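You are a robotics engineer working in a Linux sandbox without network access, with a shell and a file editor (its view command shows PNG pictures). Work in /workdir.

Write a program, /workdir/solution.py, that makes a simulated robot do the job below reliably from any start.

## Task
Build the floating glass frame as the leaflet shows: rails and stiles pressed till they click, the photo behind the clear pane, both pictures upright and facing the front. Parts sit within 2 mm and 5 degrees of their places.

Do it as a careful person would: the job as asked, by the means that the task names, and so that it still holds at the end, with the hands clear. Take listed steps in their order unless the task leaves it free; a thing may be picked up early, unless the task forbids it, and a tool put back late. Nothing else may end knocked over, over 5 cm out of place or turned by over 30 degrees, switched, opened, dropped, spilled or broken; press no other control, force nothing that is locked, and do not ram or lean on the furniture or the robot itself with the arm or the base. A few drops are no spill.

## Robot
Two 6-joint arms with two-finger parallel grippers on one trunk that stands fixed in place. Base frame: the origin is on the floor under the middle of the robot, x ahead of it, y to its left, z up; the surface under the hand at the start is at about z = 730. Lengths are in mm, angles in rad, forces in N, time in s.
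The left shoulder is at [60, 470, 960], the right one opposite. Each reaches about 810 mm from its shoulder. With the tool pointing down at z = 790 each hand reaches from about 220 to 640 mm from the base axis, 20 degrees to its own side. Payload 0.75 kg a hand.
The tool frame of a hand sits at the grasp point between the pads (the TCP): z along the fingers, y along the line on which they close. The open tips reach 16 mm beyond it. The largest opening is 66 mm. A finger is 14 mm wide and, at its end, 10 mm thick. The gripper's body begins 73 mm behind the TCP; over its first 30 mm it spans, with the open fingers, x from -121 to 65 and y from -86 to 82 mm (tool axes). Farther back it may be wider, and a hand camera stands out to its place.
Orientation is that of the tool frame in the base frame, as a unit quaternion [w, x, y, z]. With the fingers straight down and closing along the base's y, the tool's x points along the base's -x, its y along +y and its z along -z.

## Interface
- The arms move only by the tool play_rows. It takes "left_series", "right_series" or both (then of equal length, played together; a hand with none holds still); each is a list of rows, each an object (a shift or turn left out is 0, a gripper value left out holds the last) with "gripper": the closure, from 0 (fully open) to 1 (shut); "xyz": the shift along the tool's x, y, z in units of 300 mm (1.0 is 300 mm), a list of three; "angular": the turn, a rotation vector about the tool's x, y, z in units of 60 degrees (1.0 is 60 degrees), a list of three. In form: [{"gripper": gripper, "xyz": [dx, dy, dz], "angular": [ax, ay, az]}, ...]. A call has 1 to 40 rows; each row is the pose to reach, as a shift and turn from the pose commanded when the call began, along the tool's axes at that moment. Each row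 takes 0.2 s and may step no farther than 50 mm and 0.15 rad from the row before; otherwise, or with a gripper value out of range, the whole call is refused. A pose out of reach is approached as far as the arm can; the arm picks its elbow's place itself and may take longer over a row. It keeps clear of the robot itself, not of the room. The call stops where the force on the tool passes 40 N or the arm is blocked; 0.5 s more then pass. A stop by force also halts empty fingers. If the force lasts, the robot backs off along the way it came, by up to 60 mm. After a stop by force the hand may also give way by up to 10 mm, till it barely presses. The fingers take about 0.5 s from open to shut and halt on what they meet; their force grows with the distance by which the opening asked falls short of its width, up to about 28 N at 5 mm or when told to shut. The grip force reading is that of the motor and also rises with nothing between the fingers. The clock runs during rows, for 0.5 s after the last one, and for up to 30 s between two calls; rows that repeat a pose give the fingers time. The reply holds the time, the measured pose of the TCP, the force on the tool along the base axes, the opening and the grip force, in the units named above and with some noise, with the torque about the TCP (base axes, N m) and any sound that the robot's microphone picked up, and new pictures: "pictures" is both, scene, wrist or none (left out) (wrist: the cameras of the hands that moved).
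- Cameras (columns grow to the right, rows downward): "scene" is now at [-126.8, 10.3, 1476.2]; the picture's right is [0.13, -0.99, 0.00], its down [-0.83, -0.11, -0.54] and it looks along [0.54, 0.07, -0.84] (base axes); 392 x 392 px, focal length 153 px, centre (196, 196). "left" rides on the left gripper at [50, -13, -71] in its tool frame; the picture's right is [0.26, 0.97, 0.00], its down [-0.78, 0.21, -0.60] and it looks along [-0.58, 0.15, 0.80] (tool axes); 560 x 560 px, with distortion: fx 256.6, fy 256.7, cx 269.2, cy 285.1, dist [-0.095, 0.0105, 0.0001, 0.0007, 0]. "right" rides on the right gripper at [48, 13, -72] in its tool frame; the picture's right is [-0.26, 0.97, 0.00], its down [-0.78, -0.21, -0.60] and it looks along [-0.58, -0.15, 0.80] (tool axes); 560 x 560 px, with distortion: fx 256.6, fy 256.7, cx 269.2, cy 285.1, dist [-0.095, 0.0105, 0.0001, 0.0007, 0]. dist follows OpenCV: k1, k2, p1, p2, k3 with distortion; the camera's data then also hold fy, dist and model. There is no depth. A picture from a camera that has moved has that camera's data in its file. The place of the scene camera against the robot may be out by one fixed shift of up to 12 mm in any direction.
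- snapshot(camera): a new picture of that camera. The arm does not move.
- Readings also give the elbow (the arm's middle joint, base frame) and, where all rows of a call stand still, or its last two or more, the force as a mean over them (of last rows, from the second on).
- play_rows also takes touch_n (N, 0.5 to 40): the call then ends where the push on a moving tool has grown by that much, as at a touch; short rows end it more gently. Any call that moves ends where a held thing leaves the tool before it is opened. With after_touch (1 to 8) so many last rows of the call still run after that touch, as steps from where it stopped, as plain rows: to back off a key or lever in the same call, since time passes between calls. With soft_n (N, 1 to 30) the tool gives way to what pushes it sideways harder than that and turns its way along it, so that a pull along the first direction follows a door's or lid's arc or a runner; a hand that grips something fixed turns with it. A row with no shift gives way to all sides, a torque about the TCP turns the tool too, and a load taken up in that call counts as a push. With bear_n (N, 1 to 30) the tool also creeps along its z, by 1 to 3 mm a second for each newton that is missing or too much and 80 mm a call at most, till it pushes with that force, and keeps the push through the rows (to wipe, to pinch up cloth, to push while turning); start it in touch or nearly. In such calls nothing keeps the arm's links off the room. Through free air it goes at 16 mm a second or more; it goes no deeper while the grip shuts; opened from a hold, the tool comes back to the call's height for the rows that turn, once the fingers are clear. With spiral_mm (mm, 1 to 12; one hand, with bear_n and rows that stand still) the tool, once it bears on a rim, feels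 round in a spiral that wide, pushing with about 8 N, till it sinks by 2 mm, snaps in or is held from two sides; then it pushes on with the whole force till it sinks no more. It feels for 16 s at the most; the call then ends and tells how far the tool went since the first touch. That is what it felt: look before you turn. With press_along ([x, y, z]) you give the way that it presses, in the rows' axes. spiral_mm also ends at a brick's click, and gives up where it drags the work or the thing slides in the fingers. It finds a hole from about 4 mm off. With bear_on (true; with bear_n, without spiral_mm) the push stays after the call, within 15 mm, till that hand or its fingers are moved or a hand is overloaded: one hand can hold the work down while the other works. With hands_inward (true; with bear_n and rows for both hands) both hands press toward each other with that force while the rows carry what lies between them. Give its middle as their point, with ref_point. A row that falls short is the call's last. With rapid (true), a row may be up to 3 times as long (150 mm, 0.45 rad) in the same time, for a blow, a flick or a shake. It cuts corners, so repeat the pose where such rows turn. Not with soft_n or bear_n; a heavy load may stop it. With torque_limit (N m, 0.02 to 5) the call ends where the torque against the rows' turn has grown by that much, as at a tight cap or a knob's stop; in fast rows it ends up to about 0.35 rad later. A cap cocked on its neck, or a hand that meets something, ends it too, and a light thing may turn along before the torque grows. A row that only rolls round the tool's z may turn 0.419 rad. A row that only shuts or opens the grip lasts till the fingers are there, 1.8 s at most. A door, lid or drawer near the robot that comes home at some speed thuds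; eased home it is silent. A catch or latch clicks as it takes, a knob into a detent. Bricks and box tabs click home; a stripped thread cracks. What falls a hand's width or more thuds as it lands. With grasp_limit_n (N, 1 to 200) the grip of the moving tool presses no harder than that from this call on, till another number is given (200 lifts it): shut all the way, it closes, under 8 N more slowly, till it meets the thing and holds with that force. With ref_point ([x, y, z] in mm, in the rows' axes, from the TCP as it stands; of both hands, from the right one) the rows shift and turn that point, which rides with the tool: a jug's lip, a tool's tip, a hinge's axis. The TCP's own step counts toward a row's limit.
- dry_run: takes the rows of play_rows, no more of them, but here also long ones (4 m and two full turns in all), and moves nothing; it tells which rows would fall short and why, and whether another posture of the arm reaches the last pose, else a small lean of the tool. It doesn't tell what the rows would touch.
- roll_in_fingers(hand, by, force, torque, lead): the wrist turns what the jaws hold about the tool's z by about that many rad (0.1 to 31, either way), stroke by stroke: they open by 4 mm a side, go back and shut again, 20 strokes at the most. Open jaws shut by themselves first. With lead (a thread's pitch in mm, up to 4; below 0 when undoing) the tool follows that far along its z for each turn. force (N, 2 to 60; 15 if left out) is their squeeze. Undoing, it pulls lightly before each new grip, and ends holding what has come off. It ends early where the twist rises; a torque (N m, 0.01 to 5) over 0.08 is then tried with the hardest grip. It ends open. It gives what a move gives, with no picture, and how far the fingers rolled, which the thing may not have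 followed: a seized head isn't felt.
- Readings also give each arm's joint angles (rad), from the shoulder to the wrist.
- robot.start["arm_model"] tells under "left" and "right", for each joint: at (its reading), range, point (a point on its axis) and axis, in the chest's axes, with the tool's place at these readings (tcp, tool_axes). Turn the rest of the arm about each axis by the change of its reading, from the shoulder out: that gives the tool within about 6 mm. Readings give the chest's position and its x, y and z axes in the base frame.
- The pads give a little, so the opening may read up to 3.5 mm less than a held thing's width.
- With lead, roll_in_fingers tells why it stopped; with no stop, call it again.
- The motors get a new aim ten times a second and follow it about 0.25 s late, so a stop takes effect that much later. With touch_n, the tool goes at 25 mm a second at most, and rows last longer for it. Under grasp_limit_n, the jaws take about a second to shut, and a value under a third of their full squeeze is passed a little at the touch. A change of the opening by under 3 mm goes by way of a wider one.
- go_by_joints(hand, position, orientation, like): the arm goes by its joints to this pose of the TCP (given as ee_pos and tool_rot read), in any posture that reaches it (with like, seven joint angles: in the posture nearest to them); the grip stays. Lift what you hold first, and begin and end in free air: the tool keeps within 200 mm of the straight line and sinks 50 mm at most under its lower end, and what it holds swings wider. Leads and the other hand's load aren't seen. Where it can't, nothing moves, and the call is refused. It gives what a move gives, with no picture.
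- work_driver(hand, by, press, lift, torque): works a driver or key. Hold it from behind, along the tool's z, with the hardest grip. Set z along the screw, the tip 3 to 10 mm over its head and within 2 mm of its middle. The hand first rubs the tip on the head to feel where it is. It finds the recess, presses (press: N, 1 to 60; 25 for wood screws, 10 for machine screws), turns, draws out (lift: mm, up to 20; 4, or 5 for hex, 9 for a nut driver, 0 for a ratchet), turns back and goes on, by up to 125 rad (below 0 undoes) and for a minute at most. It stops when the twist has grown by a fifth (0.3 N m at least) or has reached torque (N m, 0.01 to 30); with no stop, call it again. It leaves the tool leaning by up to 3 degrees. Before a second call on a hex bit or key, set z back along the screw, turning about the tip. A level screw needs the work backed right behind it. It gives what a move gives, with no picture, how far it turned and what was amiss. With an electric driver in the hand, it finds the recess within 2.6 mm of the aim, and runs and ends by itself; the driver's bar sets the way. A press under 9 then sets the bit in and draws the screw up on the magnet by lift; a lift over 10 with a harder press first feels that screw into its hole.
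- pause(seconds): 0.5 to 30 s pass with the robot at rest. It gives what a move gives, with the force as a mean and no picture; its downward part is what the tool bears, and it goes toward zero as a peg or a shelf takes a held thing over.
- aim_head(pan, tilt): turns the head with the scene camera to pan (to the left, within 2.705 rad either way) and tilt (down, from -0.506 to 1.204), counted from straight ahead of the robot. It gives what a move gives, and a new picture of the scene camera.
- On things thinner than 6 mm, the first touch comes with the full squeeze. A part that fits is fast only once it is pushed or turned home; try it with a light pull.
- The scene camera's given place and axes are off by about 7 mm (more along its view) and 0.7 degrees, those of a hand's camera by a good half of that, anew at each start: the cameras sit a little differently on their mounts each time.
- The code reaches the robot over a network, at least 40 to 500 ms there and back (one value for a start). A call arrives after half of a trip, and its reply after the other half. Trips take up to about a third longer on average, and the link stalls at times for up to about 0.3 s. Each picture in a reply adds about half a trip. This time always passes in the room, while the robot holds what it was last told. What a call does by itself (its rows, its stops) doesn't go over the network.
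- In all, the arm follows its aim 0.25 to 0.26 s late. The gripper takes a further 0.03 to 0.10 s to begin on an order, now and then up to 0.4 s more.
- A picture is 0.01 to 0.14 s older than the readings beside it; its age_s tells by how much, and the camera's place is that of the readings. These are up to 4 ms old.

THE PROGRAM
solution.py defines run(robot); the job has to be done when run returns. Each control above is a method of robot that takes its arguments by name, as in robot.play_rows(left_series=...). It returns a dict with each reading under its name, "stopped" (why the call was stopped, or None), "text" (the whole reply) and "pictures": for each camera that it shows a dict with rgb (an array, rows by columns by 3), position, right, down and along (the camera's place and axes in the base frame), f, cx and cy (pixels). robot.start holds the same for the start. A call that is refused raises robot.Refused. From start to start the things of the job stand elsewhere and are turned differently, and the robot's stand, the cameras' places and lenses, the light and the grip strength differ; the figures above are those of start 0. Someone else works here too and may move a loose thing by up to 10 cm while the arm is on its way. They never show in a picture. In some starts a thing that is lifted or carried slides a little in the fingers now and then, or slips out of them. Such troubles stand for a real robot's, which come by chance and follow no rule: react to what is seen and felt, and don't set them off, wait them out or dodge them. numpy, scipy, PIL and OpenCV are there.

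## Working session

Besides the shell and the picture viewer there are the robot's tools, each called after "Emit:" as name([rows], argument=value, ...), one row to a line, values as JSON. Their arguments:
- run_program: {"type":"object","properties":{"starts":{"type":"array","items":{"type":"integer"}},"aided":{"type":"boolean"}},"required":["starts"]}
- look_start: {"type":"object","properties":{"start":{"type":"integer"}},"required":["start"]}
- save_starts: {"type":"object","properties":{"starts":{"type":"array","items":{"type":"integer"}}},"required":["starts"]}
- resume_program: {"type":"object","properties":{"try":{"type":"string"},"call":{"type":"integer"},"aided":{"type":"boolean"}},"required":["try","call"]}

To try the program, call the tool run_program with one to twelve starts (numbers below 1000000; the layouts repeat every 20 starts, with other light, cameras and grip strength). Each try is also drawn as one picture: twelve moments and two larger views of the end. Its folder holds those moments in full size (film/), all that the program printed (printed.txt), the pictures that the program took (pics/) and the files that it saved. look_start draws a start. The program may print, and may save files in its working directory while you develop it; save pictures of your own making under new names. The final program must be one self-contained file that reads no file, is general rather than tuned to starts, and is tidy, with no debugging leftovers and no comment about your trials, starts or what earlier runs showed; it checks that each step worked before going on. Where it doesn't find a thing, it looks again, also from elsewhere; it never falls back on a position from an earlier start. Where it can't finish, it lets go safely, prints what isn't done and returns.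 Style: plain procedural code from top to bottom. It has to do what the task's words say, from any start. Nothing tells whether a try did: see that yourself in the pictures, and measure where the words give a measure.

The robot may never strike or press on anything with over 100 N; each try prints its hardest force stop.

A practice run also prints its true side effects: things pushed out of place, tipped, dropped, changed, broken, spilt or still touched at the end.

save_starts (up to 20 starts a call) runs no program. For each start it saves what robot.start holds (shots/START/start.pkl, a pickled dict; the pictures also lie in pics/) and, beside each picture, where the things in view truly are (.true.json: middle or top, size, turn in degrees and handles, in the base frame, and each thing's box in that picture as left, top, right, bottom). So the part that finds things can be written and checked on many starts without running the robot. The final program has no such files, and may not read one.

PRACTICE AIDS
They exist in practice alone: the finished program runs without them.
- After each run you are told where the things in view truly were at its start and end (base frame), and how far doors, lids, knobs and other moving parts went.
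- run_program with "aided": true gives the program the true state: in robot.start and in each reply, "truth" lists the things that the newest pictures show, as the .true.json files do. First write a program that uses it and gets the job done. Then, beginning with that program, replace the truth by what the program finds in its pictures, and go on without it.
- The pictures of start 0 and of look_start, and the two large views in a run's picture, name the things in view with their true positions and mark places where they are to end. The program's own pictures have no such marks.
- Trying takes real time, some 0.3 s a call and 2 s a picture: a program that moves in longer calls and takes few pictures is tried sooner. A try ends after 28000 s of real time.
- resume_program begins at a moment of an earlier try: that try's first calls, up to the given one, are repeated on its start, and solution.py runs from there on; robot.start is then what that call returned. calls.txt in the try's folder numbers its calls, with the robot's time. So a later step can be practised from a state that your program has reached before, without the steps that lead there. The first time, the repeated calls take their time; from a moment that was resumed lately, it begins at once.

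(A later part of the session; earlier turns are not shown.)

```bash
cd /workdir && cat src/4arm.py
```

```text
# ---------------------------------------------------------------- the arms: geometry and what is learnt of it

SHOULDERS = {"left": shift(60, 470, 960), "right": shift(60, -470, 960)}
LINKS = [(2, 0, 0), (1, 0, 0), (1, 60, 300), (2, 0, 300), (1, 0, 0), (2, 0, 0)]    # axis, offset along x and z
UPPER_ARM, FOREARM, TOOL = np.hypot(60, 300), 300, shift(z=199.8)
LOWEST, HIGHEST = np.array([-1.9, -1.3, .42, -2.85, .28, -2.85]), np.array([1.9, 1.12, 2.75, 2.85, 2.05, 2.85])
RESTING = {"left": np.array([-.15, -.45, 1.9, 0, 1.5, 0]), "right": np.array([.15, -.45, 1.9, 0, 1.5, 0])}
STIFFNESS = np.array([150, 230, 280, 70, 90, 8])    # of the joints, in N m a radian
WORK_CENTRE = shift(500, 0, 760)
# How an arm may differ from its readings: joint offsets, bending under its weight, joint errors that change on the
# way, the pose of its stand against the plinth, and the pose of the tool on the wrist.
WANDER = np.radians([.1, .12, .15, .3, .3, .3])
ARM_DOUBT = np.r_[np.radians([.7, .7, .9, 2, 2, 3]), np.radians([0, .3, .5, 1.5, 1.5, 0]), WANDER,
                  12, 12, 4, np.radians([.1, .1, 1.2]), 3, 3, 3, np.radians([1, 1, 1])] + 1e-6
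ARM, THING = {}, {}


def frames(geometry, q):
    """The frames of the six joints and of the tool."""
    T, poses = geometry[0], []
    for (axis, x, z), c, s in zip(LINKS, np.cos(q), np.sin(q)):
        T = T @ np.array([[c, -s, 0, x], [s, c, 0, 0], [0, 0, 1, z], [0, 0, 0, 1]] if axis == 2 else
                         [[c, 0, s, x], [0, 1, 0, 0], [-s, 0, c, z], [0, 0, 0, 1]])
        poses.append(T)
    return poses + [T @ geometry[1]]


def angles(geometry, T):
    """The joint angles that put the tool at T, or as near to it as the arm reaches."""
    T = inv(geometry[0]) @ T @ inv(geometry[1])
    x, y, z = T[:3, 3]
    reach = min(np.sqrt(x * x + y * y + z * z), UPPER_ARM + FOREARM - .01)
    upper, lower = (np.arccos(np.clip((a * a + reach * reach - b * b) / (2 * a * reach), -1, 1))
                    for a, b in ((UPPER_ARM, FOREARM), (FOREARM, UPPER_ARM)))
    heading, lean = np.arctan2(y, x), np.arctan2(np.hypot(x, y), z)
    M = (turn(Z, np.degrees(heading)) @ turn(Y, np.degrees(lean + lower))).T @ T
    shoulder = lean - upper - np.arctan2(60, 300)
    return np.array([heading, shoulder, lean + lower - shoulder, np.arctan2(M[1, 2], M[0, 2]),
                     np.arccos(np.clip(M[2, 2], -1, 1)), np.arctan2(M[2, 1], -M[2, 0])])


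def nominal(hand):
    return SHOULDERS[hand], TOOL


def learnt(hand, errors):
    return WORK_CENTRE @ from_twist(errors[18:24]) @ inv(WORK_CENTRE) @ SHOULDERS[hand], TOOL @ from_twist(errors[24:])


def bend(hand, q, errors):
    """True joint angles less those that are read."""
    joints = frames(nominal(hand), q)
    weight = apply(joints[-1], [0, 0, -110])
    load = [np.cross(weight - T[:3, 3], -Z) @ T[:3, axis] / 300 for T, (axis, _, _) in zip(joints, LINKS)]
    return errors[:6] + errors[6:12] * load + errors[12:18]


def as_read(hand, q):
    read = q
    for _ in range(3):
        read = q - bend(hand, read, ARM[hand]["errors"])
    return read


def true_tool(hand, errors):
    read = ARM[hand]["read"]
    return frames(learnt(hand, errors), read + bend(hand, read, errors))[-1]


def tool(hand):
    return ARM[hand]["tool"]["T"]


def posture(hand, T, leeway=0.0):
    """True joint angles for a tool pose, or None where it is not well within reach."""
    q = angles(ARM[hand]["geometry"], T)
    return q if (q > LOWEST - leeway).all() and (q < HIGHEST + leeway).all() else None


def take_reading(hand, T=None):
    """Bring an arm's true posture up to date, with a newly read tool pose if there is one."""
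    arm = ARM[hand]
    if T is not None:
        read = angles(nominal(hand), T)
        keep = np.exp(-np.abs(read - arm.get("read", read)).sum() / 1.5)
        fade = np.r_[np.ones(12), np.full(6, keep), np.ones(12)]
        arm["read"], arm["errors"], arm["doubt"] = read, arm["errors"] * fade, arm["doubt"] * np.outer(fade, fade)
        arm["doubt"][12:18, 12:18] += np.diag(WANDER ** 2) * (1 - keep ** 2)
    arm["geometry"] = learnt(hand, arm["errors"])
    arm["q"] = arm["read"] + bend(hand, arm["read"], arm["errors"])
    arm["tool"]["T"] = frames(arm["geometry"], arm["q"])[-1]


def predict_tool(hand):
    """Give the tool's node the covariance that the arm's errors imply; return their effect on the tool."""
    arm = ARM[hand]
    arm["doubt"] += np.diag(np.r_[np.zeros(12), WANDER * .15, .1, .1, .05, 0, 0, 2e-4, np.zeros(6)] ** 2)
    back = inv(tool(hand))
    effect = np.stack([twist(back @ true_tool(hand, arm["errors"] + 1e-4 * e)) / 1e-4 for e in np.eye(30)], axis=1)
    arm["tool"]["cov"] = effect @ arm["doubt"] @ effect.T + spread(.02, .01)
    return effect, arm["tool"]["cov"]


def learn_arm(hand, effect, prior):
    """Kalman step: take over into the arm's errors what the pictures made of the tool's node."""
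    arm = ARM[hand]
    gain = arm["doubt"] @ effect.T @ np.linalg.inv(prior)
    for _ in range(3):
        arm["errors"] = arm["errors"] + gain @ twist(inv(true_tool(hand, arm["errors"])) @ tool(hand))
    arm["doubt"] = arm["doubt"] - gain @ (prior - arm["tool"]["cov"]) @ gain.T
    take_reading(hand)


# ---------------------------------------------------------------- keeping clear of things


def body(solids):
    """Solids made ready for distance queries: their planes, and points along their edges."""
    ends = np.array(solids)[:, CORNER_PAIRS].reshape(-1, 2, 3)
    counts = np.minimum(np.linalg.norm(ends[:, 0] - ends[:, 1], axis=1) // 14, 14).astype(int) + 2
    edge = np.repeat(np.arange(len(ends)), counts)
    share = (np.arange(len(edge)) - (np.cumsum(counts) - counts)[edge]) / (counts[edge] - 1)
    points = ends[edge, 0] + share[:, None] * (ends[edge, 1] - ends[edge, 0])
    return planes_of(solids).transpose(1, 0, 2).astype(np.float32), np.unique(points, axis=0)


def distance(points, planes):
    """A lower bound on the least distance between some points and some solids."""
    if not len(points):
        return np.inf
    return float((planes[..., :3] @ points.T.astype(np.float32) - planes[..., 3:]).max(0).min())


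def held(hand):
    return [name for name, thing in THING.items() if thing["parent"] is ARM[hand]["tool"]]


def holder(name):
    return next((hand for hand in HANDS if name in held(hand)), None)


def bulk(name, T=None):
    return [apply(where(THING[name]) if T is None else T, solid) for solid in SHAPES[name]["bulk"]]


def carried(hand):
    """The hand and what it holds, in the tool's frame."""
    return hand_solids(ARM[hand]["opening"]) + [s for name in held(hand) for s in bulk(name, THING[name]["T"])]


def arm_solids(hand, q):
    joints = frames(ARM[hand]["geometry"], q)
    return [apply(joints[1], box(-45, 105, -45, 45, 0, 345)), apply(joints[2], box(-45, 45, -45, 45, 0, 335))] + \
           [apply(joints[-1], solid) for solid in carried(hand)]


def surroundings(without=()):
    """The robot's own stand, the table, the leaflet, whatever lies beside the board, and the things not in a hand."""
    solids = [box(-400, 190, -650, 650, 0, 836), box(-260, -100, -70, 70, 0, 1600)]
    solids += [apply(T, box(-190, 70, -70, 70, -130, 45)) for T in SHOULDERS.values()]
    solids.append(box(0, 1500, -1500, 1500, 0, BOARD_TOP - 9))
    if "board" in THING:
        beyond = [box(250, 900, -1500, 1500, -9, 275), box(50, 900, -1500, -450, -9, 45)]
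        solids += [apply(where(THING["board"]), solid) for solid in beyond]
    return solids + [s for name in THING if name not in [*without, *held("left"), *held("right")] for s in bulk(name)]


def obstacles(hand, without=(), extra=()):
    return body(surroundings(without) + arm_solids(OTHER[hand], ARM[OTHER[hand]]["q"]) + list(extra))


def clearance(hand, q, mover, world):
    """The least distance between the world and the arm with the mover on its wrist."""
    joints = frames(ARM[hand]["geometry"], q)
    near = apply(inv(joints[-1]), world[1])
    forearm = joints[2][:3, 3] + np.outer(np.arange(7) * 50, joints[2][:3, 2])
    return min(distance(apply(joints[-1], mover[1]), world[0]), distance(forearm, world[0]) - 50,
               distance(near[np.sum(near * near, axis=1) < 290 ** 2], mover[0]))


def way_length(a, b):
    return float(np.linalg.norm((a - b) * [550, 550, 400, 170, 230, 140]))


def route(hand, goal, margin=30):
    """A short way of postures to the goal that gains room as it leaves either end; None if there is none."""
    arm = ARM[hand]
    mover, world = body(carried(hand)), obstacles(hand)
    stops = [arm["q"], goal]
    room = [clearance(hand, q, mover, world) for q in stops]
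    for q in stops[:2] * 40:
        T = frames(arm["geometry"], q)[-1]
        out = shift(*RNG.normal([-15, 0, 70], [35, 35, 55])) @ T @ shift(z=-RNG.uniform(0, 70))
        stops.append(posture(hand, out) if RNG.random() < .7 else
                     np.clip((stops[0] + goal) / 2 + RNG.normal([0, -.3, 0, 0, .1, 0], .35), LOWEST, HIGHEST))
    stops = [q for q in stops if q is not None]
    known = {}

    def is_free(leg):
        if leg not in known:
            a, b = stops[leg[0]], stops[leg[1]]
            samples = np.linspace(a, b, int(way_length(a, b) / 22) + 2)[1:]
            known[leg] = all(clearance(hand, q, mover, world) >=
                             min(margin, *(r - 3 + .1 * way_length(q, end) for r, end in zip(room, stops)))
                             for q in samples[RNG.permutation(len(samples))])
        return known[leg]

    length = np.array([[way_length(a, b) for b in stops] for a in stops])
    ways = [(0, *via, 1) for n in range(3) for via in itertools.permutations(range(2, len(stops)), n)]
    for way in sorted(ways, key=lambda w: sum(length[leg] + 30 for leg in zip(w, w[1:]))):
        legs = list(zip(way, way[1:]))
        if all(known.get(leg, True) for leg in legs) and all(map(is_free, legs[::2] + legs[1::2])):
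            return [stops[k] for k in way]
    return None


# ---------------------------------------------------------------- moving

ROBOT = {}


class Trouble(Exception):
    """A step did not work out."""


class Missing(Trouble):
    """A thing is not where it was thought to be."""

    def __init__(self, name, what):
        super().__init__(f"the {name} {what}")
        self.name = name


def call(control, **arguments):
    """Use one of the robot's controls and take its readings."""
    try:
        reply = getattr(ROBOT["robot"], control)(**arguments)
    except ROBOT["robot"].Refused as refusal:
        raise Trouble(f"the robot refused: {refusal}") from refusal
    note_readings(reply)
    for line in reply["text"].splitlines():
        if line.startswith("heard"):
            ROBOT["clicks"] += line.count("snap") + line.count("click") - line.count("pop")
    return reply


def check_hold():
    """Notice a part that has left the fingers."""
    for hand, arm in ARM.items():
        for name in held(hand):
            if arm["opening"] < arm["width"] / 2:
                THING[name].update(T=where(THING[name]), parent=None)
                set_grip(hand, arm["width"] + 4)
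                raise Missing(name, "has slipped out of the fingers")


def note_readings(reply):
    for hand in HANDS:
        if hand + "_ee_pos" in reply:
            w, x, y, z = reply[hand + "_tool_rot"]
            take_reading(hand, pose(reply[hand + "_ee_pos"], Rotation.from_quat([x, y, z, w]).as_matrix()))
            ARM[hand]["opening"] = reply[hand + "_opening"]


def lead(hand, read, side):
    """How far the command must lie beyond a posture, against sag and friction, when the joints turn to this side."""
    reach = np.hypot(*(frames(nominal(hand), read)[-1] - SHOULDERS[hand])[:2, 3])
    return np.radians([0, (290 - reach) / 370, .3, 0, -.15, 0] + side * [.1, .5 + reach / 880, .21, .13, .1, .16])


def send(hand, commands):
    """Command the arm to postures, one a row. Returns whether it could follow them all."""
    arm = ARM[hand]
    poses = [frames(nominal(hand), arm["command"])[-1]]
    for a, b in zip([arm["command"], *commands], commands):
        mm, degrees = apart(poses[-1], frames(nominal(hand), b)[-1])
        parts = int(max(mm / 46, degrees / 7.8, np.abs(b - a).max() / .25)) + 1
        poses += [frames(nominal(hand), q)[-1] for q in np.linspace(a, b, parts + 1)[1:]]
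    for first in range(0, len(poses) - 1, 40):
        steps = [twist(inv(poses[first]) @ T) for T in poses[first + 1:first + 41]]
        rows = [{"xyz": (d[:3] / 300).tolist(), "angular": (d[3:] / (np.pi / 3)).tolist()} for d in steps]
        reply = call("play_rows", **{hand + "_series": rows})
        followed = not reply["stopped"] and "out of reach" not in reply["text"]
        arm["command"] = commands[-1] if followed else arm["read"] + lead(hand, arm["read"], np.zeros(6))
        check_hold()
        if reply["stopped"] and "left the tool" not in reply["stopped"]:
            raise Trouble(f"the {hand} arm was stopped: {reply['stopped']}")
        if not followed:
            return False
    return True


def play(hand, postures, touching=False):
    """Lead the arm through true postures, one a row. The joints end unstrained, so that they do not creep."""
    arm = ARM[hand]
    commands, last, side = [], arm["read"], arm["side"]
    for read in [as_read(hand, q) for q in postures]:
        turning = np.abs(read - last) > np.radians([.03, .04, .05, .12, .12, .12])
        side, last = np.where(turning, np.sign(read - last), side), np.where(turning, read, last)
        commands.append(read + lead(hand, read, side))
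    arm["side"] = .4 * np.sign(side)
    commands += [commands[-1], read + lead(hand, read, arm["side"])]
    if send(hand, commands) and not touching:    # what the arm missed by is made up for from now on
        arm["command"] = arm["read"] + lead(hand, arm["read"], arm["side"])


def bear(hand, steps, spot, jiggle=0.0):
    """Push through a spot of the tool's frame, in steps of (tool pose, force), one a row.

    The soft joints are strained so as to give just that force. Jiggling overcomes the friction in those at rest."""
    geometry, commands = ARM[hand]["geometry"], []
    path = [ARM[hand]["q"]] * 2 + [angles(geometry, T) for T, _ in steps]
    for k, (T, force) in enumerate(steps):
        q, turning = path[k + 2], path[k + 2] - path[k]
        torque = np.array([np.cross(apply(T, spot) - J[:3, 3], force) @ J[:3, axis] / 1000
                           for J, (axis, _, _) in zip(frames(geometry, q), LINKS)])
        side = np.sign(angles(geometry, shift(z=-1) @ T) - q)
        side = jiggle * RNG.choice([-1, 1], 6) if jiggle and k < len(steps) - 2 else side
        side = np.where(np.abs(turning) > np.radians(.25), np.sign(turning), side)
        read = as_read(hand, q)
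        commands.append(read + lead(hand, read, side) + torque / STIFFNESS)
    ARM[hand]["side"] = .4 * side
    send(hand, commands)


def ease_off(hand):
    """Take the strain out of an arm where it stands."""
    read = ARM[hand]["read"]
    send(hand, list(np.linspace(ARM[hand]["command"], read + lead(hand, read, ARM[hand]["side"]), 4)[1:]))


def paced(hand, stops, pace):
    """Postures along a way, a row apart, that start and end slowly."""
    fine = np.vstack([np.linspace(a, b, 10, endpoint=False) for a, b in zip(stops, stops[1:])] + [stops[-1]])
    poses = [frames(ARM[hand]["geometry"], q)[-1] for q in fine]
    cost = np.cumsum([0] + [np.max(np.divide(apart(a, b), [pace, pace / 6])) + 1e-6 for a, b in zip(poses, poses[1:])])
    t = np.linspace(0, 1, int(1.2 * cost[-1]) + 3)[1:]
    at = (t - .25 * np.sin(2 * np.pi * t) / (2 * np.pi)) * cost[-1]
    return np.stack([np.interp(at, cost, joint) for joint in fine.T], axis=1)


def make_way(hand, postures):
    """Take the other arm aside if it is empty and near where this one is to go."""
    other = OTHER[hand]
    coming = body([solid for q in postures for solid in arm_solids(hand, q)])
    if not held(other) and clearance(other, ARM[other]["q"], body(carried(other)), coming) < 45:
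        travel(other, RESTING[other])


def travel(hand, goal):
    """Go to a posture through free air."""
    stops = route(hand, goal)
    if stops is None and goal is not RESTING[hand] and not held(OTHER[hand]):
        travel(OTHER[hand], RESTING[OTHER[hand]])
    stops = stops or route(hand, goal) or route(hand, goal, 12)
    if stops is None:
        raise Trouble(f"the {hand} arm finds no free way")
    play(hand, paced(hand, stops, 34 if held(hand) else 42))
    if way_length(ARM[hand]["q"], goal) > 60:
        raise Trouble(f"the {hand} arm does not get where it should")


def glide(hand, goal, pace=12.0, touching=False):
    """Take the tool along a straight line, by pace mm a row."""
    start = tool(hand)
    d = twist(inv(start) @ goal)
    rows = int(np.max(np.divide(apart(start, goal), [pace, pace / 4]))) + 1
    play(hand, [angles(ARM[hand]["geometry"], start @ from_twist(d * (k + 1) / rows)) for k in range(rows)], touching)


def settle(hand, goal, within, tries=4):
    """Correct the tool in free air till it is within so many mm of a pose along that pose's axes."""
    for _ in range(tries):
        if (np.abs((inv(goal) @ tool(hand))[:3, 3]) > within).any():
            glide(hand, goal)


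def set_grip(hand, opening):
    call("play_rows", **{hand + "_series": [{"gripper": float(np.clip(1 - opening / 66, 0, 1))}]})
```

```bash
cd /workdir && cat src/5see.py
```

```text
# ---------------------------------------------------------------- looking


def calibrate_camera(hand, picture):
    """Where the camera truly sits on the hand, from the two fingers in its picture."""
    fingers = [node(shift(y=side * ARM[hand]["opening"] / 2), form=finger_shape(side)) for side in (-1, 1)]
    s = -1 if hand == "left" else 1
    axes = {"right": [-s * .256, .967, 0], "down": [-.776, -s * .205, -.598], "along": [-.577, -s * .153, .802]}
    camera = node(camera_pose({"position": [48.4, s * 12.9, -72.1], **axes}), spread((5, 5, 7), .3))
    best_fit([make_view(picture, camera)], fingers, [camera], lambda c: c[:, 0].sum() > .75 * c[:, 1].sum(),
             (1, 1, 1, 1.3, 1.3, 1.6))
    ARM[hand]["camera"] = node(camera["T"], parent=ARM[hand]["tool"])
    ARM[hand]["view"] = make_view(picture, ARM[hand]["camera"])


def robot_nodes():
    """The robot, as things that hide others."""
    nodes = [node(np.eye(4), form=shape([(s, HAND) for s in surroundings()[:4]]))]
    for hand, arm in ARM.items():
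        links = [apply(inv(tool(hand)), solid) for solid in arm_solids(hand, arm["q"])[:2]]
        nodes.append(node(np.eye(4), None, arm["tool"],
                          shape([(s, HAND) for s in hand_solids(arm["opening"], 1.5) + links])))
    return nodes


def on_table(mm, degrees, T=np.eye(4)):
    """Covariance of the pose of a thing that may slide and turn on the table."""
    return spread((mm, mm, .01), (.002, .002, degrees), T)


def loosen(name, mm, degrees):
    """Allow for a thing having moved: anyhow in a hand, else on the table, along with what it stands in."""
    if holder(name):
        THING[name]["cov"] = THING[name]["cov"] + spread(mm, degrees)
    else:
        base = chain(THING[name])[0]
        base["cov"] = base["cov"] + on_table(mm, degrees, base["T"])


def lodge(thing, parent, home, mm, degrees):
    """Let a thing stand in a stand or a seat, which keeps it within some mm and degrees of a pose on its parent."""
    slack = spread(mm, degrees)
    thing.update(T=home, cov=slack, parent=parent, home=home, slack=slack)
    return thing


def in_stand(name, board):
    home = shift(*STANDS[name], 4) @ turn(Y, -1.2)
    return lodge(node(None, form=SHAPES[name]), board, home, (.7, 1, .3), (.1, .7, .3))


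def age(name):
    """Trust a thing's pose a little less than after the last look; a lodged thing is drawn to its home."""
    thing = THING[name]
    if holder(name) or thing["parent"] is None:
        loosen(name, *((.3, .3) if holder(name) else (.02, .01) if name == "plinth" else (.3, .15)))
    else:
        thing["T"] = thing["home"] @ from_twist(.8 * twist(inv(thing["home"]) @ thing["T"]))
        thing["cov"] = .64 * thing["cov"] + .36 * thing["slack"]


def shows(count, share=.45):
    """Whether enough of a thing's expected edge points were found, also of those that tell its place lengthwise."""
    return count[0] >= max(15, .5 * count[1]) and count[3] >= min(share * count[4] - 3, 20)


def merit(counts):
    return 3 * counts[:, 0].sum() - 2 * counts[:, 1].sum()


def snapshots(hands):
    for hand in hands:
        ARM[hand]["view"] = make_view(call("snapshot", camera=hand)["pictures"][hand], ARM[hand]["camera"])
    return [ARM[hand]["view"] for hand in hands]


def interpret(views, wanted=()):
    """Fit arms and things to the views. Returns, by name, the found and the expected edge points of each thing."""
    names = list(THING)
    before = {name: save([THING[name]]) for name in names}
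    for name in names:
        age(name)
    priors = {hand: predict_tool(hand) for hand in HANDS}
    lodged = [name for name in names if THING[name]["parent"] and not holder(name) and name not in wanted]
    free = [ARM[hand]["tool"] for hand in HANDS] + [THING[name] for name in names if name not in lodged]

    def good(counts):
        return shows(counts.sum(0)) and all(shows(counts[names.index(name)]) for name in wanted)

    counts = best_fit(views, list(THING.values()) + robot_nodes(), free, good, (1, 1.5, 2.5, 4),
                      [THING[name] for name in lodged])
    for name, count in zip(names, counts):
        near = min(apart(where(view["node"]), where(THING[name]))[0] for view in views) < 380
        if not (shows(count) and (near or name in [*wanted, "board"])):
            restore(before[name])
    for hand in HANDS:
        if shows(counts.sum(0)) and counts[:, 0].sum() > 60:
            learn_arm(hand, *priors[hand])
        take_reading(hand)
    return dict(zip(names, counts))


def look(hands, wanted=()):
    """Take new pictures with these hands. Returns whether they show the wanted things where they were expected."""
    counts = interpret(snapshots(hands), wanted)
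    return all(shows(counts[name]) for name in wanted)


def dark_patches(view, hiding, region, size, patch, colour, count, least):
    """Poses of the rectangles of a given size that stand out darkest in a colour in a level region, best first."""
    cell = 4
    xs, ys = (np.arange(-s / 2, s / 2, cell) for s in size)
    grid = np.stack([*np.meshgrid(xs, ys, indexing="ij"), np.zeros((len(xs), len(ys)))], axis=2)
    points = apply(region, grid.reshape(-1, 3))
    pixels = project(view, apply(inv(where(view["node"])), points)).reshape(len(xs), len(ys), 2).astype(np.float32)
    light = cv2.remap(np.log(view["image"]) @ np.float32(colour), pixels, None, cv2.INTER_LINEAR)
    seen = in_sight(view, hiding, points).reshape(light.shape)
    if seen.sum() < 100:
        return []
    light[~seen] = np.median(light[seen])
    half = int(np.hypot(*patch) / 2 + 24) // cell
    offsets = np.stack(np.mgrid[-half:half + 1, -half:half + 1], axis=2) * cell
    yaws, scores = np.arange(-90, 90, 5), []
    for yaw in yaws:
        local = offsets @ turn(Z, yaw)[:2, :2]
        beyond = (np.abs(local) - np.divide(patch, 2)).max(2)
        rim = (beyond > 6) & (beyond < 22)
        inside, *sides = (cv2.filter2D(light, -1, (m / m.sum()).astype(np.float32))
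                          for m in (beyond < 0, rim & (local[..., 0] > 0), rim & (local[..., 0] < 0)))
        scores.append((np.min(sides, axis=0) + np.mean(sides, axis=0)) / 2 - inside)
    best, turned = np.max(scores, axis=0), np.argmax(scores, axis=0)
    found = []
    while len(found) < count and best.max() > least:
        at = np.unravel_index(best.argmax(), best.shape)
        T = pose(grid[at]) @ turn(Z, yaws[turned[at]])
        found.append(region @ T)
        best[(np.abs(apply(inv(T), grid)[..., :2]) < np.multiply(patch, .8) + 6).all(2)] = 0
    return found


def find_kit(view):
    """Find the plinth and the board with its stands in a view of the scene camera."""
    hiding, top, tries = robot_nodes(), BOARD_TOP + PLINTH_HEIGHT, []
    for T in dark_patches(view, hiding, shift(520, 0, top), (640, 1000), (110, 220), (-1, 2.5, -1), 3, .1) * 2:
        kit = {"plinth": node(T, spread((8, 8, 6), (.3, .3, 3)), form=SHAPES["plinth"])}
        kit["board"] = node(shift(-50, 0, -PLINTH_HEIGHT), spread((15, 15, .1), (0, 0, 1.5)), kit["plinth"],
                            SHAPES["board"])
        kit.update({name: in_stand(name, kit["board"]) for name in STANDS})
        counts = fit([view], list(kit.values()) + hiding, [kit["plinth"], kit["board"]])
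        tries.append((merit(counts), shows(counts[0]), kit))
    _, found, kit = max(tries, key=lambda t: t[0], default=(0, False, None))
    if found:
        kit["plinth"].update(T=levelled(kit["plinth"]["T"], shift(z=top)), cov=on_table(.05, .02))
        kit["board"].update(T=levelled(where(kit["board"]), shift(z=BOARD_TOP)), parent=None, cov=on_table(6, 1))
        THING.update(kit)
    return found


def black_patches(view):
    """Where a view shows what may be rails or stiles lying on the board, other than those that are known."""
    region, hiding = where(THING["board"]) @ shift(z=14), list(THING.values()) + robot_nodes()
    known = body([s for name in THING if name != "board" for s in bulk(name)] + bulk("board")[1:])[0]
    return [T for T in dark_patches(view, hiding, region, (360, 810), (30, 134), (1, .5, -.5), 6, .45)
            if distance(T[None, :3, 3], known) > 20]


def end_misfit(view, stile, others):
    """How badly the colours around a stile's two ends agree with a drawing of its tenon and dowel (a logarithm)."""
    camera, misfit = where(view["node"]), 0
    grid = np.mgrid[-16:17, -16:17].reshape(2, -1).T
    for end in apply(where(stile), [[0, 0, -3], [0, 0, STILE_LENGTH + 3]]):
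        points = end + grid @ camera[:3, :2].T
        pixels = project(view, apply(inv(camera), points)).astype(np.float32)
        _, material, normal, _ = cast([stile] + others, camera[:3, 3], unit(points - camera[:3, 3]))
        pale, black = material == PALE, np.isin(material, (BLACK, HOLLOW))
        drawing = np.c_[pale, black, pale * normal[:, 2], black * normal[:, 2]].reshape(33, 33, 4)
        terms = np.c_[cv2.GaussianBlur(drawing, (0, 0), 1).reshape(-1, 4), grid, np.ones(len(grid))]
        used, errors = in_picture(view, pixels) & (pale | black | (material == BOARD)), []
        for nudge in itertools.product((-1, -.5, 0, .5, 1), repeat=2):
            colour = np.log(cv2.remap(view["image"], pixels[None] + np.float32(nudge), None, cv2.INTER_LINEAR)[0, used])
            hue = colour - .9 * colour.mean(1, keepdims=True)
            errors.append(np.sum((terms[used] @ np.linalg.lstsq(terms[used], hue, rcond=None)[0] - hue) ** 2))
        misfit += np.log(min(errors) / (used.sum() + 1) + 1e-6)
    return misfit


def right_way_round(view, stile):
    """How much better a view agrees with a stile as it is thought to lie than with its ends exchanged."""
    others = [thing for thing in THING.values() if thing is not stile] + robot_nodes()
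    return end_misfit(view, node(where(stile) @ END_FOR_END, form=STILE), others) - end_misfit(view, stile, others)


def lay(view, others, patch, form, lie=np.eye(4)):
    """A black part fitted to a patch on the board, starting from several turns, and the counts of its edge points."""
    tries = []
    for yaw in (0, -6, 6, 0):
        T = patch @ shift(z=-14) @ turn(Z, yaw) @ lie
        part = node(T, spread((6, 6, .4), (.3, .3, 3), T), form=form)
        count = fit([view], [part] + others, [part])[0] + 1e-3
        tries.append((merit(count[None]), node(levelled(part["T"], T), on_table(1, .5, part["T"]), form=form), count))
        if count[0] > .9 * count[1]:
            break
    return max(tries, key=lambda t: t[0])[1:]


def identify(view, patch):
    """Which of the unknown black parts lies at a patch: its name and node, or None where the view leaves a doubt."""
    others = list(THING.values()) + robot_nodes()
    if in_sight(view, others, apply(patch, box(-10, 10, -74, 74, 0, 10))).sum() < 7:
        return None
    if "bottom rail" not in THING:
        rail, (found, _, possible, _, _) = lay(view, others, patch, SHAPES["bottom rail"])
        if found > max(80, .8 * possible):
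            return "bottom rail", rail
        if found > .65 * possible and all(name in THING for name in STILES):
            return None
    for name in [name for name in STILES if name not in THING][:1]:
        for lie, enough in zip(STILE_LIES, (.15, .15, .22, .22)):
            stile, (found, expected, *_) = lay(view, others, patch, STILE, lie)
            if found > .88 * expected and right_way_round(view, stile) > enough:
                return name, stile
    if "top rail" not in THING and all(name in THING for name in STILES):    # it has no marks of its own
        rail, (found, expected, *_) = lay(view, others, patch, SHAPES["top rail"])
        if found > max(50, .8 * expected):
            return "top rail", rail
    return None


def view_from(hand, T):
    """The view that the hand's camera would have with the tool at T, and the hand that would be in it."""
    base = node(T, spread(2, .7))
    return ({**ARM[hand]["view"], "node": node(ARM[hand]["camera"]["T"], parent=base)},
            node(np.eye(4), None, base, ARM[hand]["open hand"]))


def go_and_face(hand, spot, distances, worth, extra=()):
    """Take an empty hand to where its camera gets the view of a spot that is worth the most."""
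    if ARM[hand]["opening"] < 60:
        set_grip(hand, 66)
    mover, world = body(carried(hand)), obstacles(hand, extra=extra)
    candidates = []
    for _ in range(4000):
        T = pose(spot) @ aim(RNG.uniform(-180, 180), RNG.uniform(0, 85), RNG.uniform(-180, 180))
        candidates.append(posture(hand, T @ shift(RNG.uniform(-10, 60), 0, -RNG.uniform(*distances))))
    candidates = [q for q in candidates if q is not None]
    candidates.sort(key=lambda q: way_length(q, ARM[hand]["q"]) * RNG.uniform(.3, 1))
    free = list(itertools.islice((q for q in candidates if clearance(hand, q, mover, world) > 30), 70))
    if not free:
        raise Trouble(f"the {hand} hand finds no place to look from")
    scores = [worth(*view_from(hand, frames(ARM[hand]["geometry"], q)[-1])) - way_length(q, ARM[hand]["q"]) / 5000
              for q in free]
    travel(hand, free[int(np.argmax(scores))])


def overlook(hand, patch):
    """Go to where the hand's camera shows a patch of the board whole, with what lies around it and the plinth."""
    spot = patch[:3, 3]
    whole = apply(patch, RNG.uniform(-1, 1, (80, 3)) * [28, 95, 14])
    area = spot + RNG.uniform(-1, 1, (80, 3)) * [100, 130, 0]
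    anchor = apply(where(THING["plinth"]), SHAPES["plinth"]["points"][::12] * [1, 1, 0])
    hiding = list(THING.values()) + robot_nodes()[2 - HANDS.index(hand):][:1]

    def worth(view, own_hand):
        steep = -unit(spot - where(view["node"])[:3, 3])[2]
        shares = [in_sight(view, hiding + [own_hand], points).mean() for points in (whole, area, anchor)]
        return np.dot(shares, [3, 1, .4]) + steep

    go_and_face(hand, spot, (170, 260), worth)


def search_board(hints=()):
    """Find the rails and stiles that are not known, looking closely at one dark patch after the other."""
    hands = [hand for hand in HANDS if not held(hand)]
    hints = [*hints, *black_patches(scene_view())]
    for attempt in range(14):
        if all(name in THING for name in RAILS + STILES):
            return
        board = where(THING["board"])
        hint = hints.pop(0) if hints else board @ shift(RNG.uniform(-110, 20), (250, -250, 0)[attempt % 3], 14)
        hand = min(hands, key=lambda h: apart(SHOULDERS[h], hint)[0])
        overlook(hand, hint)
        view, = snapshots([hand])
        interpret([view])
        patches = black_patches(view)
        for patch in patches + patches[::-1]:
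            hints = [T for T in hints if apart(T, patch)[0] > 35]
            if any(apart(patch, pose(bulk(name)[0].mean(0)))[0] < 30 for name in THING):
                continue
            part = apart(where(view["node"]), patch)[0] < 400 and identify(view, patch)
            if part:
                THING.update([part])
            else:
                hints.append(patch)
    raise Trouble("not all rails and stiles are to be found")


def scene_view():
    picture = call("snapshot", camera="scene")["pictures"]["scene"]
    return make_view(picture, node(camera_pose(picture)))


def find_plinth():
    """Find the plinth again, with what stands on it, by fitting it to the scene camera's picture from many places."""
    view, plinth, tries = scene_view(), THING["plinth"], []
    things, last = [thing for thing in THING.values() if chain(thing)[0] is plinth], plinth["T"]
    hiding = [THING[name] for name in STANDS if chain(THING[name])[0] is not plinth] + robot_nodes()
    for x, y in itertools.product(range(-100, 101, 25), repeat=2):
        if np.hypot(x, y) < 115:
            plinth.update(T=shift(x, y) @ last, cov=spread((9, 9, 6), (.3, .3, 4)))
            counts = fit([view], things + hiding, [plinth])
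            tries.append((merit(counts[:len(things)]), levelled(plinth["T"], last)))
    plinth.update(T=max(tries, key=lambda t: t[0])[1], cov=on_table(4, 1.5))


def get_bearings(robot):
    """Calibrate the cameras and find every part."""
    ROBOT.update(robot=robot, clicks=0, setbacks=0)
    THING.clear()
    for hand in HANDS:
        ARM[hand] = {"errors": np.zeros(30), "doubt": np.diag(ARM_DOUBT ** 2), "tool": node(np.eye(4)),
                     "side": np.zeros(6), "open hand": shape([(s, HAND) for s in hand_solids(66, 1.5)])}
    note_readings(robot.start)
    for hand in HANDS:
        ARM[hand]["command"] = ARM[hand]["read"] + lead(hand, ARM[hand]["read"], np.zeros(6))
        calibrate_camera(hand, robot.start["pictures"][hand])
    view = make_view(robot.start["pictures"]["scene"], node(camera_pose(robot.start["pictures"]["scene"])))
    for pan, tilt in ((0, 1), (.3, .85), (-.3, .85), (0, .7)):
        if find_kit(view):
            return search_board()
        for hand in HANDS:
            travel(hand, RESTING[hand])
        call("aim_head", pan=pan, tilt=tilt)
        view = scene_view()
    raise Trouble("the plinth is not to be seen")
```

```bash
cd /workdir && cat src/1geo.py src/2shapes.py; for r in runs/031*; do echo $r; cat $r/printed.txt | head -14; done
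```

```text
"""Builds the floating glass frame with two arms.

Every part is found by fitting its shape to the edges in the hand cameras' pictures. The same fits teach the program
how far each arm truly is from its readings. One hand carries a part while the other hand's camera watches it.
Lengths are in mm; poses are 4 x 4 matrices in a frame that is tied to the plinth and lies near the base frame."""
import functools
import itertools

import cv2
import numpy as np
from scipy.spatial.transform import Rotation

# ---------------------------------------------------------------- poses

X, Y, Z = np.eye(3)
HANDS = ("left", "right")
OTHER = {"left": "right", "right": "left"}
RNG = np.random.default_rng(0)


def pose(p=(0, 0, 0), R=None):
    T = np.eye(4)
    T[:3, 3] = p
    if R is not None:
        T[:3, :3] = R
    return T


def shift(x=0.0, y=0.0, z=0.0):
    return pose((x, y, z))


def from_twist(d):
    return pose(d[:3], cv2.Rodrigues(np.array(d[3:], float))[0])


def twist(T):
    return np.r_[T[:3, 3], Rotation.from_matrix(T[:3, :3]).as_rotvec()]


def turn(axis, degrees):
    return pose(R=cv2.Rodrigues(np.radians(degrees) * axis)[0])


def inv(T):
    return pose(-T[:3, :3].T @ T[:3, 3], T[:3, :3].T)


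def apply(T, points):
    return np.asarray(points, float) @ T[:3, :3].T + T[:3, 3]


def unit(v):
    return v / np.maximum(np.linalg.norm(v, axis=-1, keepdims=True), 1e-9)


def apart(A, B):
    """Distance (mm) and angle (degrees) between two poses."""
    cosine = (np.sum(A[:3, :3] * B[:3, :3]) - 1) / 2
    return np.linalg.norm(A[:3, 3] - B[:3, 3]), np.degrees(np.arccos(np.clip(cosine, -1, 1)))


def aim(azimuth, tilt, roll=0.0):
    """Tool orientation: straight down, leaned by tilt toward azimuth, rolled about its own axis."""
    return turn(Z, azimuth) @ turn(Y, 180 - tilt) @ turn(Z, roll)


def levelled(T, like):
    """The second pose, slid and turned on the table to where the first one is."""
    D = T @ inv(like)
    return pose([*T[:2, 3], like[2, 3]]) @ turn(Z, np.degrees(np.arctan2(D[1, 0], D[0, 0]))) @ pose(R=like[:3, :3])


def spread(mm, degrees, T=np.eye(4)):
    """Covariance of the pose T, in its own axes, from deviations along and about the world's axes."""
    axes = np.kron(np.eye(2), T[:3, :3])
    return axes.T @ np.diag(np.r_[np.ones(3) * mm, np.radians(np.ones(3) * degrees)] ** 2 + 1e-10) @ axes


# ---------------------------------------------------------------- shapes

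UNKNOWN, BOARD, WALNUT, BLACK, PALE, WHITE, GLASS, STAND, HOLLOW, PRINT, HAND = range(11)
COLOURS = np.log([[135, 118, 100], [205, 175, 125], [125, 75, 55], [42, 42, 46], [215, 170, 105], [215, 212, 205],
                  [110, 165, 145], [150, 105, 70], [18, 14, 12], [130, 95, 60], [35, 35, 35]])
FAINT = np.zeros((len(COLOURS),) * 2, bool)    # pairs of materials whose common edge often does not show
FAINT[[BLACK, PALE, PALE, WHITE, GLASS], [HOLLOW, BOARD, UNKNOWN, UNKNOWN, UNKNOWN]] = True
CORNER_PAIRS = [(a, b) for a in range(8) for b in range(a) if bin(a ^ b).count("1") == 1]
FACES = np.array([(0, 1, 3), (4, 7, 5), (0, 5, 1), (2, 3, 7), (0, 2, 6), (1, 7, 3)])


def box(x0, x1, y0, y1, z0, z1):
    return np.array(list(itertools.product((x0, x1), (y0, y1), (z0, z1))), float)


def wedge(z0, rect0, z1, rect1):
    """Corners of a solid that runs from one rectangle (x0, x1, y0, y1) to another."""
    corners = box(*rect0, z0, z1)
    corners[1::2] = box(*rect1, z0, z1)[1::2]
    return corners


def cut(blocks, hole):
    """The boxes that remain when a box is taken out of some boxes."""
    rest = []
    for block in blocks:
        lo, hi = block[0].copy(), block[7].copy()
        if (hole[0] >= hi).any() or (hole[7] <= lo).any():
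            rest.append(block)
            continue
        for k in range(3):
            for end, limit, other in ((lo, hole[0, k], hi), (hi, hole[7, k], lo)):
                if lo[k] < limit < hi[k]:
                    far = other.copy()
                    far[k] = limit
                    rest.append(box(*np.sort([end, far], axis=0).T.ravel()))
                    end[k] = limit
    return rest


def planes_of(solids):
    """The six outward planes (normal, offset) of each solid."""
    solids = np.array(solids)
    a, b, c = (solids[:, FACES[:, k]] for k in range(3))
    normals = unit(np.cross(b - a, c - a))
    normals *= np.sign(np.sum(normals * (a - solids.mean(1, keepdims=True)), axis=2, keepdims=True))
    return np.concatenate([normals, np.sum(normals * a, axis=2, keepdims=True)], axis=2)


def shape(solids, holes=(), pins=(), pitch=3.0, bulk=None):
    """A rigid thing: solids as (corners, material), box holes in the first solid, round pins along z.

    bulk lists the solids to keep clear of, where they differ from what is seen."""
    main = [solids[0][0]]
    for hole in holes:
        main = cut(main, hole)
    rods = [(box(x - .85 * r, x + .85 * r, y - .85 * r, y + .85 * r, z0, z1), PALE) for x, y, z0, z1, r in pins]
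    blocks = [(corners, solids[0][1]) for corners in main] + list(solids[1:]) + rods
    outlined = [corners for corners, material in solids if material not in (HAND, STAND)] + list(holes)
    lines = [(c[a], c[b], 0.0) for c in outlined for a, b in CORNER_PAIRS]
    lines += [(np.array([x, y, z0]), np.array([x, y, z1]), side * r) for x, y, z0, z1, r in pins for side in (-1, 1)]
    samples = [np.zeros((0, 8))]
    for k, (a, b, radius) in enumerate(lines):
        length = np.linalg.norm(b - a)
        if length > 4:
            n = int(np.clip(length / pitch, 4, 40))
            samples.append(np.c_[np.linspace(a, b, n + 2)[1:-1], np.tile([*(b - a) / length, radius, k], (n, 1))])
    samples = np.vstack(samples)
    longest = np.ptp(solids[0][0] if bulk is None else bulk[0], axis=0).argmax()
    return {"planes": planes_of([c for c, _ in blocks]), "materials": np.array([m for _, m in blocks]),
            "hollow": solids[0][0][[0, 7]] if holes else None, "bulk": bulk or [c for c, _ in list(solids) + rods],
            "points": samples[:, :3], "tangents": samples[:, 3:6], "radii": samples[:, 6],
            "lines": samples[:, 7].astype(int), "crosswise": np.abs(samples[:, 3 + longest]) < .5}


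def hand_solids(opening, grow=0.0):
    """The gripper in its tool frame: fingers, slider, wrist, camera and the housing opposite the camera."""
    sections = [(16 + grow, (-1, 9, 0, 1.5)), (-35, (-21, 19, 4, 25)), (-47, (-27, 27, 6, 28)), (-75, (-28, 27, 8, 29))]
    sections = [(z, np.add(rect, [-grow, grow, -grow, grow])) for z, rect in sections]
    fingers = [(wedge(*b, *a) + [0, opening / 2, 0]) * [1, side, 1]
               for side in (-1, 1) for a, b in zip(sections, sections[1:])]
    return fingers + [box(-32, 28, -90, 90, -109, -69), box(-50, 45, -45, 45, -235, -105),
                      box(24, 70, -40, 40, -125, -60), box(-126, -45, -32, 32, -150, -77)]


def finger_shape(side):
    return shape([(wedge(-28, (-16.4, 17.5, 3.85, 20.6), 16, (-1.2, 8.8, -.15, 1.25)) * [1, side, 1], BLACK),
                  (wedge(-60, (-34, 31, 4, 32), -24, (-23, 20, 2, 25)) * [1, side, 1], HAND)], pitch=1.5)


# ---------------------------------------------------------------- the kit

BOARD_TOP, PLINTH_HEIGHT, POCKET_DEPTH, SLOT_DEPTH = 739, 20, 7, 14
RAIL_HEIGHT, STILE_LENGTH, GROOVE_DEPTH, TENON_LENGTH, DOWEL_LENGTH, PANE_HEIGHT = 24, 137, 5, 12, 10, 146
STANDS = {"photo pane": (19.7, 240), "clear pane": (94.7, 300), "backdrop": (115, -255)}    # on the parts board
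RIMS = [(box(-1.5, 1.5, -52.5, 52.5, PANE_HEIGHT - .1, PANE_HEIGHT), GLASS),
        (box(-1.5, 1.5, -52.5, 52.5, 0, .1), GLASS),
        (box(-1.5, 1.5, -52.5, -52.4, 0, PANE_HEIGHT), GLASS), (box(-1.5, 1.5, 52.4, 52.5, 0, PANE_HEIGHT), GLASS)]
PANE = [box(-1.5, 1.5, -52.5, 52.5, 0, PANE_HEIGHT)]
STILE = shape([(box(-14, 14, -9, 9, 0, STILE_LENGTH), BLACK), (box(-7.8, 7.8, -3.8, 3.8, -TENON_LENGTH, 0), PALE)],
              [box(-3.5, 3.5, 4, 9, 0, STILE_LENGTH), box(-3.5, 3.5, -9, -4, 0, STILE_LENGTH)],
              [(0, 0, STILE_LENGTH, STILE_LENGTH + DOWEL_LENGTH, 3)])
SHAPES = {
    "board": shape([(box(-175, 175, -400, 400, -9, 0), BOARD)] +
                   [(box(x - 14, x + 14, y - 38, y + 38, 0, 22), STAND) for x, y in STANDS.values()], pitch=12),
    "plinth": shape([(box(-55, 55, -110, 110, -PLINTH_HEIGHT, 0), WALNUT)],
                    [box(-40.5, -11.5, -66.5, 66.5, -POCKET_DEPTH, 0), box(33.2, 39.2, -91, 91, -SLOT_DEPTH, 0)]),
    "bottom rail": shape([(box(-14, 14, -66, 66, 0, RAIL_HEIGHT), BLACK)],
                         [box(-3.5, 3.5, -52.8, 52.8, RAIL_HEIGHT - GROOVE_DEPTH, RAIL_HEIGHT),
                          box(-8.4, 8.4, 52.8, 61.4, 11, RAIL_HEIGHT), box(-8.4, 8.4, -61.4, -52.8, 11, RAIL_HEIGHT)]),
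    "first stile": STILE,
    "second stile": STILE,
    "photo pane": shape(RIMS + [(box(-1.7, -1.3, -32, 32, 25, 121), WHITE),
                                (box(-1.75, -1.7, -29.5, 29.5, 27.5, 118.5), PRINT)], bulk=PANE),
    "clear pane": shape(RIMS, bulk=PANE),
    "top rail": shape([(box(-14, 14, -66, 66, 0, 16), BLACK)]),
    "backdrop": shape([(box(-2.5, 2.5, -90, 90, 0, 215), WHITE), (box(-2.55, -2.5, -73, 73, 22, 201), PRINT)], pitch=5),
}
POCKET = shift(-26, 0, -POCKET_DEPTH)
PLACES = {    # on the plinth
    "bottom rail": POCKET,
    "first stile": POCKET @ shift(0, 57, RAIL_HEIGHT),
    "second stile": POCKET @ shift(0, -57, RAIL_HEIGHT),
    "photo pane": POCKET @ shift(1.75, 0, RAIL_HEIGHT - GROOVE_DEPTH),
    "clear pane": POCKET @ shift(-1.75, 0, RAIL_HEIGHT - GROOVE_DEPTH),
    "top rail": POCKET @ shift(0, 0, RAIL_HEIGHT + STILE_LENGTH),
    "backdrop": shift(36.2, 0, -SLOT_DEPTH),
}
STILES, RAILS = ("first stile", "second stile"), ("bottom rail", "top rail")
PANES = ("photo pane", "clear pane")
END_FOR_END = shift(z=STILE_LENGTH) @ turn(Y, 180)
STILE_LIES = [shift(z=z) @ turn(Z, yaw) @ turn(Y, -90) @ turn(Z, roll) @ shift(z=-STILE_LENGTH / 2)
              for z, roll in ((14, 0), (9, 90)) for yaw in (90, -90)]    # on a narrow or a wide face, along y
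runs/031_start106
l 3.5 5.1(1.8) 0.8(0.7) -> 2.2
l 2.7 -4.8(-5.6) -3.3(-0.9) 2.4(0.5) 2.3(0.2) 2.2(0.4) 1.2(-1.1) -> 1.0
l 6 7.0(6.6) -8.0(-3.4) -2.7(3.7) -2.7(3.4) -3.1(2.9) -1.6(3.7) -> -1.8
l 3.5 -6.2(-6.1) -2.1(1.2) -2.9(0.3) 2.1(2.0) 2.9(-1.0) 2.2(-0.2) -> 1.6
l 2.7 5.8(6.1) 2.7(-0.1) 1.9(0.8) 2.6(-0.1) 1.7(-0.2) 1.6(-0.3) -> 2.9
l 6 -6.5(-7.0) -6.5(-4.1) -2.4(3.6) 9.6(4.0) -2.5(-4.4) -2.8(-2.4) -> -3.0
l 3.5 9.4(6.1) -3.1(-0.6) 2.2(1.3) 1.7(-0.9) 1.8(-0.8) 1.6(-1.8) -> 1.4
l 2.7 -5.0(-5.2) -3.1(-0.6) 2.8(0.7) -2.6(-0.2) -1.4(1.3) -2.7(0.0) -> -7.0
l 6 11.3(5.2) 1.5(-3.6) 1.4(-3.2) 1.3(-3.4) -> 1.0
last 1.1
runs/031_start107
r 3.5 -3.5(-0.1) 1.6(1.2) 0.5(-0.4) -> 0.3
r 2.7 -5.7(-5.7) -4.9(-2.7) 0.6(0.7) -> 0.6
r 6 7.0(6.6) -5.3(-1.6) -3.8(1.9) 0.8(4.3) -> 0.5
r 3.5 -5.4(-5.5) -5.4(-2.1) 4.8(1.9) 0.4(-0.3) -> 0.2
r 2.7 6.2(6.7) 1.5(1.2) 2.3(-0.7) 0.3(-1.0) -> 0.1
r 6 -4.1(-4.3) -4.3(-5.3) -4.2(-3.5) 0.2(3.7) -> 0.2
r 3.5 7.3(6.4) -3.6(-0.7) 4.6(1.4) 0.5(-1.2) -> 0.3
r 2.7 -6.3(-6.5) -3.9(-1.4) 0.1(1.5) 0.5(0.4) -> 0.2
r 6 6.5(6.2) -8.2(-2.2) -5.1(0.7) 4.4(6.2) 4.1(3.2) 0.2(-4.4) -> 0.2
last 0.3
runs/031_start112
r 3.5 0.0(-0.2) -> 0.2
r 2.7 -6.9(-5.9) -1.7(0.9) 0.4(0.5) -> -3.0
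r 6 7.5(7.0) -6.4(-3.7) 9.6(3.7) 0.3(-4.2) -> 0.4
r 3.5 -6.3(-6.4) -5.5(-2.2) 1.0(2.7) 0.8(0.9) -> 0.7
r 2.7 6.0(6.3) 0.7(1.2) -> 0.7
r 6 -5.0(-5.7) -5.0(-4.1) 9.4(3.4) -8.9(-3.2) 1.0(3.9) -> 0.7
r 3.5 7.5(6.8) -3.9(-1.7) 1.4(1.4) 1.0(2.6) 0.8(2.2) 0.8(0.4) -> 0.7
r 2.7 -4.7(-5.2) -3.4(-1.3) 0.2(1.7) 0.9(0.7) -> 0.6
r 6 6.1(6.7) 5.7(2.5) -3.5(-2.8) -3.7(2.4) 9.9(3.9) -3.9(-2.3) -> -4.2
last -4.2
runs/031_start113
l 3.5 4.2(1.8) -4.2(0.4) -4.9(0.8) 4.4(1.9) -5.6(-2.6) 5.0(2.7) -> 10.8
l 2.7 -6.5(-6.7) -3.7(1.4) -4.2(0.6) -4.6(0.5) -4.7(0.5) -5.0(0.3) -> -4.3
l 6 -0.1(6.8) 0.3(3.5) -> 0.3
l 3.5 -8.3(-6.7) -4.7(2.7) -3.9(1.4) -8.9(0.5) -4.4(2.9) -5.4(0.1) -> -9.8
l 2.7 0.2(7.2) 0.3(1.2) -> 9.9
l 6 -8.0(-6.0) -8.6(4.2) -4.2(4.4) -8.5(3.9) -8.6(3.2) -4.5(4.2) -> -8.7
l 3.5 4.6(6.7) 3.1(0.8) -0.0(-0.2) -> 11.3
l 2.7 -7.9(-7.1) -3.9(1.4) -5.5(-0.4) -3.8(1.4) -4.0(0.3) -3.9(1.4) -> -3.9
l 6 -3.7(6.6) -8.6(2.9) -3.4(3.8) -4.4(2.4) -5.5(5.4) -3.4(3.7) -> -3.2
last -4.3
runs/031_start116
l 3.5 -3.5(-0.0) 4.7(1.9) -4.7(-2.3) 4.3(1.3) 2.8(-0.8) -5.1(-2.0) -> -5.2
l 2.7 -5.1(-5.0) -3.9(-0.9) 1.0(1.3) 0.8(0.3) -> 0.7
l 6 6.0(5.8) -6.5(-3.9) 6.1(3.9) -8.0(-4.4) -2.0(4.6) 9.3(4.0) -> 10.0
l 3.5 -6.3(-5.6) -2.7(1.1) -3.1(0.2) 1.5(1.9) 1.3(1.0) -> 1.0
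l 2.7 6.3(5.7) 0.7(-0.9) -> 6.5
l 6 -5.5(-5.4) -1.5(5.4) 7.9(2.6) -9.2(-3.4) -3.9(3.4) -2.9(3.9) -> -9.0
l 3.5 5.3(5.4) 1.3(0.5) -> 1.1
l 2.7 -5.9(-5.4) -4.6(-1.4) 1.9(1.6) -3.6(-0.3) 1.8(2.5) 0.3(-1.4) -> -6.6
l 6 6.4(6.5) 6.1(2.8) -8.8(-3.1) -4.2(3.9) -2.3(4.4) 2.2(3.0) -> 1.9
last 0.8
runs/031_start118
r 3.5 4.8(1.7) -3.7(-0.7) 0.7(1.0) -> 0.5
r 2.7 -4.7(-5.3) 0.3(0.1) -> 7.4
r 6 7.9(5.9) -9.7(-4.6) -2.3(3.9) 7.3(4.0) -6.6(-3.2) -3.0(3.1) -> -9.0
r 3.5 -5.9(-5.2) -1.7(1.5) -2.2(1.1) 4.6(1.7) -3.4(-1.4) -3.7(-0.5) -> -4.0
r 2.7 6.2(6.7) -1.1(1.0) -> -9.9
r 6 -9.3(-6.5) 7.2(3.1) -8.1(-2.6) -2.5(3.3) 8.7(3.1) 0.7(-2.8) -> 0.5
r 3.5 6.5(7.1) 4.9(1.9) -3.5(-1.5) 4.3(1.4) 0.4(-1.5) -> 0.4
r 2.7 -7.4(-6.7) -2.6(0.0) 1.1(1.2) -> 0.9
r 6 5.4(5.5) 5.1(4.3) -9.3(-3.6) -2.0(3.7) 1.5(4.6) 1.2(3.2) -> 0.8
last 0.9
```

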